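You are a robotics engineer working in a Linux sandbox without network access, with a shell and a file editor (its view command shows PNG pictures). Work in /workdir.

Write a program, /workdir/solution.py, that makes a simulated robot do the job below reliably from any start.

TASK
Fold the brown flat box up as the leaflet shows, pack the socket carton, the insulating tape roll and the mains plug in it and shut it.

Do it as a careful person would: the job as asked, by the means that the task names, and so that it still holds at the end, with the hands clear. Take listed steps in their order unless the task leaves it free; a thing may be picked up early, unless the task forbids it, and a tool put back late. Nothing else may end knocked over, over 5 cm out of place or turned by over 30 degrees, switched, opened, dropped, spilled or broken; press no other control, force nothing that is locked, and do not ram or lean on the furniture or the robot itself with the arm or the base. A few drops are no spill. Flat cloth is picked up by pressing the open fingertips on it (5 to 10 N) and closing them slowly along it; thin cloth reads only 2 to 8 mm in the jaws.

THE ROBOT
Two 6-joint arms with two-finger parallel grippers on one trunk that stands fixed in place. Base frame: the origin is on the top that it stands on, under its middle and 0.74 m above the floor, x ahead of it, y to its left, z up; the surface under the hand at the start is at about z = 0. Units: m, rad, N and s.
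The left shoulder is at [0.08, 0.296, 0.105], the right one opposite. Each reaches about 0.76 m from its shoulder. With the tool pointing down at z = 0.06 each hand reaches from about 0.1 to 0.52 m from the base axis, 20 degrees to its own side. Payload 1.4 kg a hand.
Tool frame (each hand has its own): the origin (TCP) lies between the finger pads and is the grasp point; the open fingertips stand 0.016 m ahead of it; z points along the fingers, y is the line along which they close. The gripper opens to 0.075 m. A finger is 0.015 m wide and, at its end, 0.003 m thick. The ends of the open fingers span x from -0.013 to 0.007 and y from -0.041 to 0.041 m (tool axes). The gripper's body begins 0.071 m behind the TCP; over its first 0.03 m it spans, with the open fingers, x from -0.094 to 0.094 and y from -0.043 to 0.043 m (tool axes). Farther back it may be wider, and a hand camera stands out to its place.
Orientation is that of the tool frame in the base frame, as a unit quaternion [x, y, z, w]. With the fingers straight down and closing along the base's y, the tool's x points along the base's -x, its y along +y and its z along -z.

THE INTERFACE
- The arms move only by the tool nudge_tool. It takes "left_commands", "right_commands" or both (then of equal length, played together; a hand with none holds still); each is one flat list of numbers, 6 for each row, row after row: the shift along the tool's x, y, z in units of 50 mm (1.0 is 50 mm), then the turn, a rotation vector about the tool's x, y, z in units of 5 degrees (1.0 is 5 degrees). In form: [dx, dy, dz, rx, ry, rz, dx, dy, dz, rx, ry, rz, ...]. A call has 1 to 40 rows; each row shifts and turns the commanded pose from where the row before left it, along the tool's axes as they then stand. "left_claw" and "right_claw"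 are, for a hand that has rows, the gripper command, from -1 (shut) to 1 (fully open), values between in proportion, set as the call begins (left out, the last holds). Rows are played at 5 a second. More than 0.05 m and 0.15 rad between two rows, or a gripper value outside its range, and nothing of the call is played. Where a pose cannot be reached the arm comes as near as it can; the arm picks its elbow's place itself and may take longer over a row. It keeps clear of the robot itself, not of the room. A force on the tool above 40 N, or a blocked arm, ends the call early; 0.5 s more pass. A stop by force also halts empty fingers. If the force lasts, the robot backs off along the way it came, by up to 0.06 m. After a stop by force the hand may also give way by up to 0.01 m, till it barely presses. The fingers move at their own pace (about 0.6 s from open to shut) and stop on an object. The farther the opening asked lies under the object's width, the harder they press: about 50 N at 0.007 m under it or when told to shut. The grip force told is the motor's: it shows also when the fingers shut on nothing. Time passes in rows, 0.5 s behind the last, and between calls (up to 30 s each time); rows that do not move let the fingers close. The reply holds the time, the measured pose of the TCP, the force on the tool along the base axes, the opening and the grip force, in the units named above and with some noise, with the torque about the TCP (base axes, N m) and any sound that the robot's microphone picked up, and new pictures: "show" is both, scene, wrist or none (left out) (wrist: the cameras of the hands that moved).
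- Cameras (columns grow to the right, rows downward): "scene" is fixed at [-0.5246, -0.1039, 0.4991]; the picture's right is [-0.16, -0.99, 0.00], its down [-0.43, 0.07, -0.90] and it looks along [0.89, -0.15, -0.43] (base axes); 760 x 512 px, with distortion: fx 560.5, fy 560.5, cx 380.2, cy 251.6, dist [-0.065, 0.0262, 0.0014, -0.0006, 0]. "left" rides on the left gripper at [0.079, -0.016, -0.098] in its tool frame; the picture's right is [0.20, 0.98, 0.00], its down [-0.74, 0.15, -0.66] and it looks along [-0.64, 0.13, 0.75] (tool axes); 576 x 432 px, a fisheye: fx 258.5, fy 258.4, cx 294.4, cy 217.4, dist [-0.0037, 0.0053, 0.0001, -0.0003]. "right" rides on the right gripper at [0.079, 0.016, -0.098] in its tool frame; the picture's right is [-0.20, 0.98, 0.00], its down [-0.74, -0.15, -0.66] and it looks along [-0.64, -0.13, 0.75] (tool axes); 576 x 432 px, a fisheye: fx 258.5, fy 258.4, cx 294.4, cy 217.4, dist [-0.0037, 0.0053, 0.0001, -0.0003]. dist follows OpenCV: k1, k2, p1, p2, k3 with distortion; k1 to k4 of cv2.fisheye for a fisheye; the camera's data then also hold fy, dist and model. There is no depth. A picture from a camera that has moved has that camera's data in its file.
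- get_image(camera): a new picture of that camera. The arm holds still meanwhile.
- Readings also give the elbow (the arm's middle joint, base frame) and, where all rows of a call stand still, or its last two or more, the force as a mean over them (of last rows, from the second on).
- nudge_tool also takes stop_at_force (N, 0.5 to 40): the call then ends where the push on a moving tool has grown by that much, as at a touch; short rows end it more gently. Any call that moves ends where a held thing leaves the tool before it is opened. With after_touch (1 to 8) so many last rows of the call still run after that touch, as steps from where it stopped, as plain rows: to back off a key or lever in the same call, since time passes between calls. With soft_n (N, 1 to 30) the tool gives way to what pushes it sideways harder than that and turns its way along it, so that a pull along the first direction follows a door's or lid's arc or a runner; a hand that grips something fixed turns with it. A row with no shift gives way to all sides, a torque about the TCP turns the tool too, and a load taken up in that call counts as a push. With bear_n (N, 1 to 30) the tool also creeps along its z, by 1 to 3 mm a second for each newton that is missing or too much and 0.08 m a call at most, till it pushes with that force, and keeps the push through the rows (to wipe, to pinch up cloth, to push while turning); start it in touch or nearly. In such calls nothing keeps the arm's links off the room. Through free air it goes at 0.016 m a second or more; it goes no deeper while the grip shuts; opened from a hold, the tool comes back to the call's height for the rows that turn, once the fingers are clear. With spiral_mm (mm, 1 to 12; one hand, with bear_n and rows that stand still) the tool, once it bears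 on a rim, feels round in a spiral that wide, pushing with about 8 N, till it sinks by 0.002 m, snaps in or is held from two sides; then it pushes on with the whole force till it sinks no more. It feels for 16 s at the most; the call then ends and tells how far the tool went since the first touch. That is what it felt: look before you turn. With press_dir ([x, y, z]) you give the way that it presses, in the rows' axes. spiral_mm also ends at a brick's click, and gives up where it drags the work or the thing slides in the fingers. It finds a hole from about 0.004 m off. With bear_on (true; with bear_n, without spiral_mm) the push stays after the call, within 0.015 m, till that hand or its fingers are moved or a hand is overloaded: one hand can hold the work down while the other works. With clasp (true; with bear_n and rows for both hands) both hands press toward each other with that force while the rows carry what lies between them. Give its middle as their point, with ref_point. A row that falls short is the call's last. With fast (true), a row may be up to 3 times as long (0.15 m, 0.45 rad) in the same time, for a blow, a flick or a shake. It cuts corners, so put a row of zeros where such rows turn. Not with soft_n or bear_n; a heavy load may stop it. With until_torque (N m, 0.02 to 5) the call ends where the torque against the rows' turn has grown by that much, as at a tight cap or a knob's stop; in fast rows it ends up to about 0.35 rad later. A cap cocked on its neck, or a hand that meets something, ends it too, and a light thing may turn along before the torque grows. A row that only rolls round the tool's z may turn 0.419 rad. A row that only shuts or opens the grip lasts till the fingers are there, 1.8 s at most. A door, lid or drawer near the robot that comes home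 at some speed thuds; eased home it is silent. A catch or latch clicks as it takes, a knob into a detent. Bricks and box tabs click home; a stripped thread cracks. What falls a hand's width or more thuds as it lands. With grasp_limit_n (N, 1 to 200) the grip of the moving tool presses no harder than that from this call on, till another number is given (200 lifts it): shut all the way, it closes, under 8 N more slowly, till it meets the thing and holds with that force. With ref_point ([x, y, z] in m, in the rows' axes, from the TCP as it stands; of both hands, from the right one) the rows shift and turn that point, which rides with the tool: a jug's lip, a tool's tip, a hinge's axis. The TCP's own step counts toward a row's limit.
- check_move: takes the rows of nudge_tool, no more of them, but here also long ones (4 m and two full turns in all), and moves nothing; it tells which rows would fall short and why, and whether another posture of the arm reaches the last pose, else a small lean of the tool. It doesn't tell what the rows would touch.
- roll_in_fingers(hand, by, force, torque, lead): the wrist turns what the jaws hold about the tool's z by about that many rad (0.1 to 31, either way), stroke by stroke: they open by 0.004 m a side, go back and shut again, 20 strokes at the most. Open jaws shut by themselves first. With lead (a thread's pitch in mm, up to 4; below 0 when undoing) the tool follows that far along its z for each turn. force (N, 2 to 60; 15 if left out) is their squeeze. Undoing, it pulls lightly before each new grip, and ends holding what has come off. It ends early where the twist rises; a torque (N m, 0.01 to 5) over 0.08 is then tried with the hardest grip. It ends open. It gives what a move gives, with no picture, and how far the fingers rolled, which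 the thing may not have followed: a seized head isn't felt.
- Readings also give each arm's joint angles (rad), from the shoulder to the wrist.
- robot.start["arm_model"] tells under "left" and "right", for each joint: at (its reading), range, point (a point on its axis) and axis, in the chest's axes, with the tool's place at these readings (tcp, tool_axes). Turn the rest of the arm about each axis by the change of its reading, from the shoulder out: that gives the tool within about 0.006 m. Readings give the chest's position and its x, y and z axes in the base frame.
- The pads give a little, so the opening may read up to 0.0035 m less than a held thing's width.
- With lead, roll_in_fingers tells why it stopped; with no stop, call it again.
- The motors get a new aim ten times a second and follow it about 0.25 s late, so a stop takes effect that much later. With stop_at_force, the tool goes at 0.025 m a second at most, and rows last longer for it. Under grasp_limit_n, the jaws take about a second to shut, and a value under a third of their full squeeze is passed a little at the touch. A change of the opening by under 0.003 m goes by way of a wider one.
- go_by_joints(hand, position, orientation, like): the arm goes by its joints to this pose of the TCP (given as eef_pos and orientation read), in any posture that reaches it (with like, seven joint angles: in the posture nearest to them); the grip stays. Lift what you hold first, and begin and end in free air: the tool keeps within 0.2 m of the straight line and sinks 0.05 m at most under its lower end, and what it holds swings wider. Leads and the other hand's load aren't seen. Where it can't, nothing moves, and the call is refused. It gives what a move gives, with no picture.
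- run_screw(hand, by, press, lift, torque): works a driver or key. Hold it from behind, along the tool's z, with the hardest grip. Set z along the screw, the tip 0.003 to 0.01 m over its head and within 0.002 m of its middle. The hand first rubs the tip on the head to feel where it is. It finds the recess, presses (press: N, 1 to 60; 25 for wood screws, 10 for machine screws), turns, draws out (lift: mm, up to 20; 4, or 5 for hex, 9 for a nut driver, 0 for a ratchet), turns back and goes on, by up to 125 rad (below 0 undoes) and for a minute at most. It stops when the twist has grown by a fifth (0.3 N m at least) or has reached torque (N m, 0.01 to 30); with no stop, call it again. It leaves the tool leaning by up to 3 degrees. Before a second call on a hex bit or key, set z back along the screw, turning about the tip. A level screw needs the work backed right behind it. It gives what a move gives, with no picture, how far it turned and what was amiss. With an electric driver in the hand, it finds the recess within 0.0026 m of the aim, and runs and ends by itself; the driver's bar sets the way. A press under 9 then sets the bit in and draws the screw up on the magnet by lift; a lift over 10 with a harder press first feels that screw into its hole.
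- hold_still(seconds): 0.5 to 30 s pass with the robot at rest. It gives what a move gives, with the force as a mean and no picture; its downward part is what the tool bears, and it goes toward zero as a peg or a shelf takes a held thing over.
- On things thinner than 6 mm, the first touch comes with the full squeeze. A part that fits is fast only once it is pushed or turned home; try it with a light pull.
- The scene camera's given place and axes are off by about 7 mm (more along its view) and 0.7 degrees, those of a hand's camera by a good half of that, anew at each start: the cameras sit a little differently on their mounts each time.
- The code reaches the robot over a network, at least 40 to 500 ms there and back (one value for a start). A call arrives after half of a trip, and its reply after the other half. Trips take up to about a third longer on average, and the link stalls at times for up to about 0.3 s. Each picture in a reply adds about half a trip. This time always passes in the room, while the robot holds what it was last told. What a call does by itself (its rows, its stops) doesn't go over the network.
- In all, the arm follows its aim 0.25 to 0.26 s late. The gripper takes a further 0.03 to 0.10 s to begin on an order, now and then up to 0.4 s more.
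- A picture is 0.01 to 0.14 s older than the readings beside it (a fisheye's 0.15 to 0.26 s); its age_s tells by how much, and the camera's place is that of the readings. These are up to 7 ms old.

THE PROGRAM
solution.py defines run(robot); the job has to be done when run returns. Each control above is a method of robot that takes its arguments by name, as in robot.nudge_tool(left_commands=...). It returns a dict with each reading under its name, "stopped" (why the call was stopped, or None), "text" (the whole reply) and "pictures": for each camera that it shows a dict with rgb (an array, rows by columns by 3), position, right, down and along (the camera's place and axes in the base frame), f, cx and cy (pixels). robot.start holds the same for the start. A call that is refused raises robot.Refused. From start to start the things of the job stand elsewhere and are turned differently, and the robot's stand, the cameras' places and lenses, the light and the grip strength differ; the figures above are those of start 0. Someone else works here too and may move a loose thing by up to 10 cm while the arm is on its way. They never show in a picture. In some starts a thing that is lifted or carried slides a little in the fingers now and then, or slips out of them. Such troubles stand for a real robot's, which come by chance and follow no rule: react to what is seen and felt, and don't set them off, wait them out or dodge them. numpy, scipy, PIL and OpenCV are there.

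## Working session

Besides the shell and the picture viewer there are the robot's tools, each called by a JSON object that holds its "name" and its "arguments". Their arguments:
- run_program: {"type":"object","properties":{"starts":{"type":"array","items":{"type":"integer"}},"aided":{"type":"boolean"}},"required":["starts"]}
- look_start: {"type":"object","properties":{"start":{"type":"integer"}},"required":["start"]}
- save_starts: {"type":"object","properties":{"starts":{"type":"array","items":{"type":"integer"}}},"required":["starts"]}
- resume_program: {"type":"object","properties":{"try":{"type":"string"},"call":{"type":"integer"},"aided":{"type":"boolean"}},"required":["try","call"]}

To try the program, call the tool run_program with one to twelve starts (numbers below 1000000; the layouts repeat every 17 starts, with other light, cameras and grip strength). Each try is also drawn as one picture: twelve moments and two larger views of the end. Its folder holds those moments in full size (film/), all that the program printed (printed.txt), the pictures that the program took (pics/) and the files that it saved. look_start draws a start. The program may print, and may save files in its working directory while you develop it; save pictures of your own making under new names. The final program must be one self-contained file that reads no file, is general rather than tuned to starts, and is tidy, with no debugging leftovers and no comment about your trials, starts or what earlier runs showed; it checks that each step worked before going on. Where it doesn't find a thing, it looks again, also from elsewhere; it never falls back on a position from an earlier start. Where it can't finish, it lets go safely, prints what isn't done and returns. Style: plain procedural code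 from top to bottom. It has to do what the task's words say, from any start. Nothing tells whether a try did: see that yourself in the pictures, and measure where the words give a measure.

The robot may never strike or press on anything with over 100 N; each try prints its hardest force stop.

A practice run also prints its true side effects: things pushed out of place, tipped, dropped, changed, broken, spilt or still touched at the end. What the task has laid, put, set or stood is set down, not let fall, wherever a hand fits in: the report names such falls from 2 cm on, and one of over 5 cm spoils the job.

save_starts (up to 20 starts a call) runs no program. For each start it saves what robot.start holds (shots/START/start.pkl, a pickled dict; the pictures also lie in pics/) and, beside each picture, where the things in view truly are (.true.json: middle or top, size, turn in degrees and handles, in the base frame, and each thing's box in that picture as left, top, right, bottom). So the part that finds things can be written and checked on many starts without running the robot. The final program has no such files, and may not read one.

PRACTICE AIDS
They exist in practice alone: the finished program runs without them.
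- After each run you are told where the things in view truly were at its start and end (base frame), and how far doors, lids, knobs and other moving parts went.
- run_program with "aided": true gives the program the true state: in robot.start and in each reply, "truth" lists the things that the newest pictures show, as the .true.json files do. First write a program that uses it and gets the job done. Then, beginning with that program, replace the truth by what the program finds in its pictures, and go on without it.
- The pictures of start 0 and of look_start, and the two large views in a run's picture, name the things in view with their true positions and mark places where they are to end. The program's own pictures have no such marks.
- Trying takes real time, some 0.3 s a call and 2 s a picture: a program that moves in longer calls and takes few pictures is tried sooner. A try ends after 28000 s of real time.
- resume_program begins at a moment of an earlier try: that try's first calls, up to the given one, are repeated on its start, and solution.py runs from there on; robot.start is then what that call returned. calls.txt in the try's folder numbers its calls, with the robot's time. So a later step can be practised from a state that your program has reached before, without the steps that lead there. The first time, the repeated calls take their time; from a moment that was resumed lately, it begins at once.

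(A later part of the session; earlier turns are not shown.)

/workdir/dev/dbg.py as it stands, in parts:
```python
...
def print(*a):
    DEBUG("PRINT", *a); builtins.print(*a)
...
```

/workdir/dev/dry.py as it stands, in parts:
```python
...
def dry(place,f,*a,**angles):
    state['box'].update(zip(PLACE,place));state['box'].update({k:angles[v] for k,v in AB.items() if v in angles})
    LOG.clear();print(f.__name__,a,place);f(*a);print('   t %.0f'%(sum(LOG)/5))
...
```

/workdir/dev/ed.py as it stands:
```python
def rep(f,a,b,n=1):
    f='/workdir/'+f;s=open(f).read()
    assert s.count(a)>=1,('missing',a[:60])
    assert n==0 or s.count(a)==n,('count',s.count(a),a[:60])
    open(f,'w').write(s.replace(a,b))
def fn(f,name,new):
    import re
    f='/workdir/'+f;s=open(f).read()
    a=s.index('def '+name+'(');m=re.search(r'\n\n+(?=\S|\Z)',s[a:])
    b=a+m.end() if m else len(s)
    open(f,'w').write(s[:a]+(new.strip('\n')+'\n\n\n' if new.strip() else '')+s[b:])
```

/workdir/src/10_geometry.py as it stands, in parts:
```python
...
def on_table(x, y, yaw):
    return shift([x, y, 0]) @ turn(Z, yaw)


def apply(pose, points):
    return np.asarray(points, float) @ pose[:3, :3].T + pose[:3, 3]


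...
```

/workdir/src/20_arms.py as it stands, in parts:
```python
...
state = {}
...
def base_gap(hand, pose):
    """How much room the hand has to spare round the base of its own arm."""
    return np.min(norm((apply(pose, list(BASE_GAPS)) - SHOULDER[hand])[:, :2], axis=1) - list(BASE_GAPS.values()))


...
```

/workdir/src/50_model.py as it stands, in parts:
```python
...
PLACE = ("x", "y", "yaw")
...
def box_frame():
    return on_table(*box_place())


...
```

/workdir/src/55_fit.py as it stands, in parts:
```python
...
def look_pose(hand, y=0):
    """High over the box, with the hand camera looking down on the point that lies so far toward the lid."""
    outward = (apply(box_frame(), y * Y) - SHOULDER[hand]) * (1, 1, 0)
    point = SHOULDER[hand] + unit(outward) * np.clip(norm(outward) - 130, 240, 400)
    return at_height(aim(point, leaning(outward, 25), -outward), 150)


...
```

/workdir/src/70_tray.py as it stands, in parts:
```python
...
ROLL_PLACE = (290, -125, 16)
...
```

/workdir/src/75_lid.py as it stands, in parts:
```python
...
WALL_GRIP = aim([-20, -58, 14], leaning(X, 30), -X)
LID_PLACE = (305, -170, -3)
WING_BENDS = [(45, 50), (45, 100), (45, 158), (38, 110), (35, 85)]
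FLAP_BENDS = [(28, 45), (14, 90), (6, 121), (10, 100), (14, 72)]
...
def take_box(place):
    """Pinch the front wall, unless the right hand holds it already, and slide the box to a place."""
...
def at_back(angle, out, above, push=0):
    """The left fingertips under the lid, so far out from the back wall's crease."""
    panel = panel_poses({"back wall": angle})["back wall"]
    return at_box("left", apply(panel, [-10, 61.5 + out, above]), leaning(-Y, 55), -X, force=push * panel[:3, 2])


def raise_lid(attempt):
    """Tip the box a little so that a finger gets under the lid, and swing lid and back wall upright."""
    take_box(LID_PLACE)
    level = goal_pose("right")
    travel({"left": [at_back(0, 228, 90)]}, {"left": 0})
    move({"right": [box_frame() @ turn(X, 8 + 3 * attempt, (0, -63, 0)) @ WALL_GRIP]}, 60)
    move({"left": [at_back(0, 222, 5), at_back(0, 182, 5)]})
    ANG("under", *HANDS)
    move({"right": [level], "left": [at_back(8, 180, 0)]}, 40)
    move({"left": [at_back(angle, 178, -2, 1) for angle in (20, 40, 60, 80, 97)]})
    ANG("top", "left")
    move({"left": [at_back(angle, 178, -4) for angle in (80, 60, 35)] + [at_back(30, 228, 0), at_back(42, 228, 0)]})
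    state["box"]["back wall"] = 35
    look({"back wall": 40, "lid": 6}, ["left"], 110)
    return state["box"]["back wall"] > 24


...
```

{"name": "run_program", "arguments": {"starts": [221,136], "aided": true}}

```text
start 221: the program ran to its end; ended at 1206 s after 482 calls; force stops 0; side effects: none; picture: runs/117_start221/film.png
truly, at the start (base frame, m): brown flat box middle [0.294, -0.321, 0.002], turned -137.0 degrees; socket carton middle [0.055, -0.102, 0.013], turned 111.0 degrees; brown flat box inside top [0.295, -0.322, 0.003], turned -137.0 degrees; insulating tape roll middle [0.526, -0.588, 0.009], turned 90.0 degrees; mains plug middle [0.586, -0.346, 0.01], turned 153.0 degrees; brown flat box left back ear middle [0.435, -0.304, 0.002], turned to 0.0 degrees (shut 90.0, open 0.0); brown flat box left side middle [0.378, -0.243, 0.002], turned to 0.0 degrees (shut 90.0, open 0.0); brown flat box back wall middle [0.352, -0.382, 0.002], turned to -0.0 degrees (shut 90.0, open 0.0); brown flat box left lid wing middle [0.483, -0.372, 0.002], turned to 0.0 degrees (shut 90.0, open 0.0); brown flat box left front ear middle [0.319, -0.18, 0.002], turned to -0.0 degrees (shut 90.0, open 0.0); brown flat box lid middle [0.405, -0.44, 0.002], turned to -0.0 degrees (shut 90.0, open 0.0); brown flat box front wall middle [0.237, -0.259, 0.002], turned to -0.0 degrees (shut 90.0, open 0.0); brown flat box wall top middle [0.219, -0.24, 0.002], turned to -0.0 degrees (shut 90.0, open 0.0); brown flat box lid flap middle [0.456, -0.495, 0.002], turned to 0.0 degrees (shut 90.0, open 0.0); brown flat box right back ear middle [0.268, -0.46, 0.002], turned to 0.0 degrees (shut 90.0, open 0.0); brown flat box inner wall middle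 [0.202, -0.221, 0.002], turned to 0.0 degrees (shut 90.0, open 0.0)
truly, at the end (base frame, m): brown flat box middle [0.314, -0.109, 0.002], turned 22.0 degrees; brown flat box wall top middle [0.336, -0.163, 0.047], turned to 83.0 degrees (shut 90.0, open 0.0); brown flat box front wall middle [0.337, -0.166, 0.024], turned to 89.4 degrees (shut 90.0, open 0.0); brown flat box lid flap middle [0.333, -0.156, 0.029], turned to 86.9 degrees (shut 90.0, open 0.0); brown flat box inner wall middle [0.335, -0.16, 0.025], turned to 96.0 degrees (shut 90.0, open 0.0); brown flat box left lid wing middle [0.231, -0.138, 0.03], turned to 87.7 degrees (shut 90.0, open 0.0); brown flat box left side middle [0.229, -0.143, 0.024], turned to 89.8 degrees (shut 90.0, open 0.0); brown flat box lid middle [0.311, -0.102, 0.047], turned to 92.6 degrees (shut 90.0, open 0.0); brown flat box right side middle [0.399, -0.075, 0.024], turned to 89.8 degrees (shut 90.0, open 0.0); brown flat box back wall middle [0.291, -0.051, 0.024], turned to 87.1 degrees (shut 90.0, open 0.0); leaflet middle [0.628, -0.13, 0.133], turned -55.0 degrees
truly, parts that move: brown flat box left back ear turns from 90 (shut) to 0 (open) degrees: 0 at the start, -13.2 to 155.9 on the way, 89.4 at the end; brown flat box left side turns from 90 (shut) to 0 (open) degrees: 0 at the start, 0 to 140.7 on the way, 89.8 at the end; brown flat box back wall turns from 90 (shut) to 0 (open) degrees: -0 at the start, -2.4 to 90.8 on the way, 87.1 at the end; brown flat box left lid wing turns from 90 (shut) to 0 (open) degrees: 0 at the start, -0.2 to 155 on the way, 87.7 at the end; brown flat box left front ear turns from 90 (shut) to 0 (open) degrees: -0 at the start, -13.2 to 146.1 on the way, 89.6 at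 the end; brown flat box lid turns from 90 (shut) to 0 (open) degrees: -0 at the start, -0.9 to 92.6 on the way, 92.6 at the end; brown flat box front wall turns from 90 (shut) to 0 (open) degrees: -0 at the start, -0.1 to 90.9 on the way, 89.4 at the end; brown flat box wall top turns from 90 (shut) to 0 (open) degrees: -0 at the start, -0 to 107.2 on the way, 83 at the end
The box is folded, packed and shut.

start 136: the program ran to its end; ended at 1112 s after 523 calls; force stops 0; side effects: none; picture: runs/117_start136/film.png
truly, at the start (base frame, m): brown flat box middle [0.294, -0.321, 0.002], turned -137.0 degrees; socket carton middle [0.055, -0.102, 0.013], turned 111.0 degrees; brown flat box inside top [0.295, -0.322, 0.003], turned -137.0 degrees; insulating tape roll middle [0.526, -0.588, 0.009], turned 90.0 degrees; mains plug middle [0.586, -0.346, 0.01], turned 153.0 degrees; brown flat box left back ear middle [0.435, -0.304, 0.002], turned to 0.0 degrees (shut 90.0, open 0.0); brown flat box left side middle [0.378, -0.243, 0.002], turned to 0.0 degrees (shut 90.0, open 0.0); brown flat box back wall middle [0.352, -0.382, 0.002], turned to -0.0 degrees (shut 90.0, open 0.0); brown flat box left lid wing middle [0.483, -0.372, 0.002], turned to 0.0 degrees (shut 90.0, open 0.0); brown flat box left front ear middle [0.319, -0.18, 0.002], turned to -0.0 degrees (shut 90.0, open 0.0); brown flat box lid middle [0.405, -0.44, 0.002], turned to -0.0 degrees (shut 90.0, open 0.0); brown flat box front wall middle [0.237, -0.259, 0.002], turned to -0.0 degrees (shut 90.0, open 0.0); brown flat box wall top middle [0.219, -0.24, 0.002], turned to -0.0 degrees (shut 90.0, open 0.0); brown flat box lid flap middle [0.456, -0.495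, 0.002], turned to 0.0 degrees (shut 90.0, open 0.0); brown flat box right back ear middle [0.268, -0.46, 0.002], turned to 0.0 degrees (shut 90.0, open 0.0); brown flat box inner wall middle [0.202, -0.221, 0.002], turned to 0.0 degrees (shut 90.0, open 0.0)
truly, at the end (base frame, m): brown flat box middle [0.315, -0.106, 0.002], turned 22.0 degrees; brown flat box wall top middle [0.336, -0.161, 0.047], turned to 82.8 degrees (shut 90.0, open 0.0); brown flat box front wall middle [0.338, -0.164, 0.024], turned to 89.4 degrees (shut 90.0, open 0.0); brown flat box lid flap middle [0.333, -0.153, 0.029], turned to 86.9 degrees (shut 90.0, open 0.0); brown flat box inner wall middle [0.335, -0.157, 0.025], turned to 96.2 degrees (shut 90.0, open 0.0); brown flat box left lid wing middle [0.232, -0.135, 0.03], turned to 87.6 degrees (shut 90.0, open 0.0); brown flat box left side middle [0.23, -0.14, 0.024], turned to 89.8 degrees (shut 90.0, open 0.0); brown flat box lid middle [0.312, -0.1, 0.047], turned to 92.6 degrees (shut 90.0, open 0.0); brown flat box right side middle [0.4, -0.072, 0.024], turned to 89.8 degrees (shut 90.0, open 0.0); brown flat box back wall middle [0.291, -0.048, 0.024], turned to 87.1 degrees (shut 90.0, open 0.0); leaflet middle [0.632, -0.129, 0.133], turned -56.0 degrees
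truly, parts that move: brown flat box left back ear turns from 90 (shut) to 0 (open) degrees: 0 at the start, -10.8 to 154.7 on the way, 89.4 at the end; brown flat box left side turns from 90 (shut) to 0 (open) degrees: 0 at the start, 0 to 139.6 on the way, 89.8 at the end; brown flat box back wall turns from 90 (shut) to 0 (open) degrees: -0 at the start, -9 to 90.7 on the way, 87.1 at the end; brown flat box left lid wing turns from 90 (shut) to 0 (open) degrees: 0 at the start, -0.4 to 154.6 on the way, 87.6 at the end; brown flat box left front ear turns from 90 (shut) to 0 (open) degrees: -0 at the start, -10.8 to 144.9 on the way, 89.6 at the end; brown flat box lid turns from 90 (shut) to 0 (open) degrees: -0 at the start, -3.7 to 92.7 on the way, 92.6 at the end; brown flat box front wall turns from 90 (shut) to 0 (open) degrees: -0 at the start, -0.1 to 90.9 on the way, 89.4 at the end; brown flat box wall top turns from 90 (shut) to 0 (open) degrees: -0 at the start, -0 to 106.1 on the way, 82.8 at the end
The box is folded, packed and shut.
```

```bash
cd /workdir && cp dev/solution_116.py solution.py; ./sm 117; for s in 221 136; do grep -E " fit |^   L" runs/117_start$s/log.txt | cut -c1-150; ./sec 117_start$s 'raise_lid' 150; done
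```

```text
117_start136: raise_lid(1,) 327  | The box is folded, packed and shut.  end 523 t 1111.6
117_start221:  | The box is folded, packed and shut.  end 482 t 1205.4
164 fit [257.4  12.5  86.2] err [0.9 0.2 0. ] Rs=86(84)
186 fit [257.3  13.2  86.1] err [ 0.7  0.9 -0.1] Ls=86(84)
218 fit [257.5  12.2  85.9] err [-0.1 -0.1 -0.3] Rf=89(87) Rb=92(94) Lf=91(86) Lb=90(92) Ls=81(81) Rs=85(81)
232 fit [281.7 -38.8   0.9] err [-2.2 -1.7  0.7] 
268 fit [ 292.6 -126.4   16.6] err [-1.  -1.2  0.4] fw=18(15) wt=40(62) iw=39(17)
301 fit [ 291.3 -123.8   16.3] err [-1.3 -0.6  0.1] 
317 fit [ 303.8 -171.1   -1.6] err [-1.3 -1.7  0.1] bw=35(36) lid=5(1)
332 fit [ 297.9 -139.6   27.5] err [-1.6 -1.3  0.3] bw=26(36) Rw=85(86) lid=14(0)
347 fit [ 304.6 -169.2   -3.4] err [-1.4 -1.7 -0.6] bw=28(36) Lw=80(86) lid=11(0)
362 fit [ 305.5 -169.2   -3.7] err [-1.5 -0.8  0.1] bw=18(22) fl=65(73) lid=6(-0)
372 fit [294.1  -4.4  89.4] err [0.8 0.9 0.2] 
392 fit [294.8  -3.7  89.6] err [ 0.5 -0.4  0.4] 
412 fit [295.3  -3.7  89.4] err [ 0.9 -0.4  0.2] 
432 fit [295.6  -4.4  89.4] err [ 1.2 -0.1  0.2] 
460 fit [ 309.  -109.9   22.1] err [ 1.2  0.5 -0.2] lid=49(49) fl=79(72)
469 fit [ 309.9 -109.9   21.4] err [2.  1.5 0.2] lid=83(82) fl=89(95)
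481 fit [ 307.6 -111.5   21.3] err [-1.2  1.   0.1] bw=90(87) lid=90(93) fl=64(87)
MARK raise_lid(0,) 301 t 718.9
304 grip r[-19 -58 14.9] F[2 1 0] o8.8 |  off [ 0.  3. -0.] 
   ~ 305 brown flat box [0.297, -0.118, 0.002] -> [0.307, -0.156, 0.003] 1
306 slid r[-20 -58 15.9] F[-0 3 0] o8.8 |  off [ 0.  4. -0.] tilt 1
310 under l[-10 244 5.5] F[3 1 1] o0.2 r[-20 -61 15.7] F[1 1 0] o8.8 | bw=-2?  tilt 7
312 top l[-14 46 177.3] F[-3 5 -2] o0.2 | fw=90 bw=85 lid=11 fl=3 off [ 3. -1. -1.] tilt 2
317 fit [ 303.8 -171.1   -1.6] err [-1.3 -1.7  0.1] bw=35(36) lid=5(1)
   rss 215 cpu 41
181 fit [252.1  12.1  86.8] err [0.3 0.5 0. ] Rs=87(83)
203 fit [252.4  14.1  86.8] err [0.6 1.5 0. ] Ls=84(83)
235 fit [252.8  12.6  86.8] err [ 0. -0.  0.] Rf=86(86) Rb=93(93) Lf=88(86) Lb=90(92) Ls=81(81) Rs=84(79)
249 fit [280.7 -43.3   0.3] err [-2.  -1.9 -0.5] 
285 fit [ 290.7 -127.7   16.8] err [-2.6 -1.2 -0. ] fw=16(15) wt=41(61) iw=40(18)
311 fit [ 293.1 -126.5   16.7] err [-1.3 -2.  -0.1] 
327 fit [ 301.3 -170.8   -0.9] err [-2.9 -3.2 -0.7] bw=1(-1) lid=-1(-1)
339 fit [ 304.2 -168.    -2.7] err [-4.  -0.5 -0.5] bw=39(36) lid=-3(1)
354 fit [ 299.7 -139.6   27.4] err [-4.6 -0.  -0.4] bw=29(31) Rw=82(86) lid=4(1)
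370 fit [ 303.8 -169.8   -2.7] err [-3.4 -1.3 -0.5] bw=33(35) Lw=85(85) lid=3(0)
385 fit [ 308.5 -169.1   -3.1] err [-2.7 -0.6  0.1] bw=14(16) fl=74(72) lid=2(-0)
397 fit [290.2  -6.5  89.1] err [-1.6  1.  -0.7] 
417 fit [290.2  -5.   89.4] err [-2.6 -0.5 -0.4] 
434 fit [290.8  -5.   89.4] err [-1.9 -0.5 -0.4] 
   L 443 since 11 [0.613, -0.128, 0.133] -> [0.632, -0.129, 0.133] -56.0 [0.3002, 0.3146, 0.1379] [0.342, -0.163, 0.086] ['pack', 'carry', 'set_down',
454 fit [290.6  -5.   89.4] err [-2.1 -0.5 -0.4] 
474 fit [290.6  -5.6  89.1] err [-2.1 -0.1 -0.7] 
501 fit [ 307.9 -106.5   21.7] err [-1.5  0.  -1.1] lid=49(48) fl=72(72)
510 fit [ 311.  -107.    21.3] err [ 0.6  0.6 -0.5] lid=83(82) fl=86(96)
522 fit [ 309.4 -109.7   21.3] err [-2.  -1.2 -0.6] bw=86(87) lid=94(93) fl=123(87)
MARK raise_lid(0,) 311 t 639.2
314 grip r[-19 -58 16.1] F[0 0 1] o8.7 |   
   ~ 315 brown flat box [0.298, -0.122, 0.002] -> [0.308, -0.156, 0.003] 1
316 slid r[-20 -58 16.5] F[-0 2 0] o8.7 | bw=-2 off [0. 4. 1.] tilt 1
320 under l[-11 243 6.3] F[-1 1 0] o0.5 r[-20 -60 16.7] F[-0 2 3] o8.7 | bw=-9? lid=-4 Rw=-5  tilt 7
322 top l[-12 45 177.8] F[-7 6 -4] o0.5 | bw=-2 lid=-1 Rw=-1?  tilt 1
327 fit [ 301.3 -170.8   -0.9] err [-2.9 -3.2 -0.7] bw=1(-1) lid=-1(-1)
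   rss 213 cpu 41
MARK raise_lid(1,) 327 t 668.2
328 slid r[-20 -58 16.1] F[-3 -4 3] o8.7 | bw=0  
332 under l[-10 243 3.1] F[2 1 -0] o0.5 r[-18 -61 16.9] F[2 1 2] o8.7 | bw=-2  tilt 10
334 top l[-13 46 175.9] F[-8 8 -4] o0.5 | fw=90 bw=86 lid=11 fl=3 off [ 4. -0. -1.] tilt 1
339 fit [ 304.2 -168.    -2.7] err [-4.  -0.5 -0.5] bw=39(36) lid=-3(1)
   rss 213 cpu 42
```

```bash
cd /workdir && cat > dev/t30.py <<'E'
exec(open('/workdir/dev/dry.py').read())
HELD['right']=8.7
for p in [(305,-170,-3),(280,-170,2),(278,-175,1),(275,-175,0),(285,-170,4),(270,-175,-2)]:
    LID_PLACE=p
    state['box'].update(zip(PLACE,ROLL_PLACE))
    state['command']={'right':box_frame()@WALL_GRIP,'left':look_pose('left',110)}
    dry(ROLL_PLACE,raise_lid,0)
    print('   wing',apply(on_table(*p),[124.4,155,0])[:2], [round(base_gap('left',at_back(*a))) for a in ((0,228,90),(0,222,5),(30,228,0))], round(base_gap('right',box_frame()@WALL_GRIP)))
E
python3 dev/t30.py 2>&1 | tail -40
```

```text
raise_lid (0,) (290, -125, 16)
   t 21
   wing [437. -22.] [126, 129, 139] 58
raise_lid (0,) (290, -125, 16)
   slide_box:105/take_box:27/raise_lid:48 rbase=89@6 of 7
   take_box:29/raise_lid:48 rbase=81@0 of 1
   raise_lid:51 rbase=81@0 of 2
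   raise_lid:54 rbase=81@2 of 3
   t 20
   wing [399. -11.] [79, 83, 100] 34
raise_lid (0,) (290, -125, 16)
   slide_box:105/take_box:27/raise_lid:48 rbase=86@6 of 7
   take_box:29/raise_lid:48 rbase=77@0 of 1
   raise_lid:51 rbase=78@0 of 2
   raise_lid:54 rbase=77@2 of 3
   t 20
   wing [400. -18.] [85, 89, 105] 30
raise_lid (0,) (290, -125, 16)
   slide_box:105/take_box:27/raise_lid:48 rbase=85@6 of 7
   take_box:29/raise_lid:48 rbase=77@0 of 1
   raise_lid:51 rbase=77@0 of 2
   raise_lid:54 rbase=77@1 of 3
   t 20
   wing [399. -20.] [87, 91, 106] 29
raise_lid (0,) (290, -125, 16)
   slide_box:105/take_box:27/raise_lid:48 rbase=91@6 of 7
   take_box:29/raise_lid:48 rbase=82@0 of 1
   raise_lid:51 rbase=83@0 of 2
   raise_lid:54 rbase=82@2 of 3
   t 20
   wing [398.  -7.] [75, 80, 98] 36
raise_lid (0,) (290, -125, 16)
   slide_box:105/take_box:27/raise_lid:48 rbase=86@6 of 7
   take_box:29/raise_lid:48 rbase=79@0 of 1
   raise_lid:51 rbase=78@1 of 2
   raise_lid:54 rbase=78@0 of 3
   t 20
   wing [400. -24.] [93, 96, 110] 29
```

```bash
cd /workdir && python3 - <<'E'
import sys; sys.path.insert(0,'dev')
from ed import *
f='src/75_lid.py'
rep(f,'''LID_PLACE = (305, -170, -3)
''','''RAISE_PLACE = (288, -163, 6)
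LID_PLACE = (305, -170, -3)
''')
rep(f,'''    take_box(LID_PLACE)
''','''    take_box(RAISE_PLACE)
''')
E
sed -i 's/^for p in .*/for p in [RAISE_PLACE]:/' dev/t30.py; python3 dev/t30.py | tail -7; ./fin && diff dev/solution_116.py solution.py; cp solution.py dev/solution_118.py
```

```text
raise_lid (0,) (290, -125, 16)
   slide_box:105/take_box:28/raise_lid:49 rbase=96@6 of 7
   take_box:30/raise_lid:49 rbase=87@0 of 1
   raise_lid:52 rbase=88@0 of 2
   raise_lid:55 rbase=87@2 of 3
   t 21
   wing [396.   4.] [66, 71, 90] 42
1704 lines
1413a1414
> RAISE_PLACE = (288, -163, 6)
1454c1455
<     take_box(LID_PLACE)
---
>     take_box(RAISE_PLACE)
```

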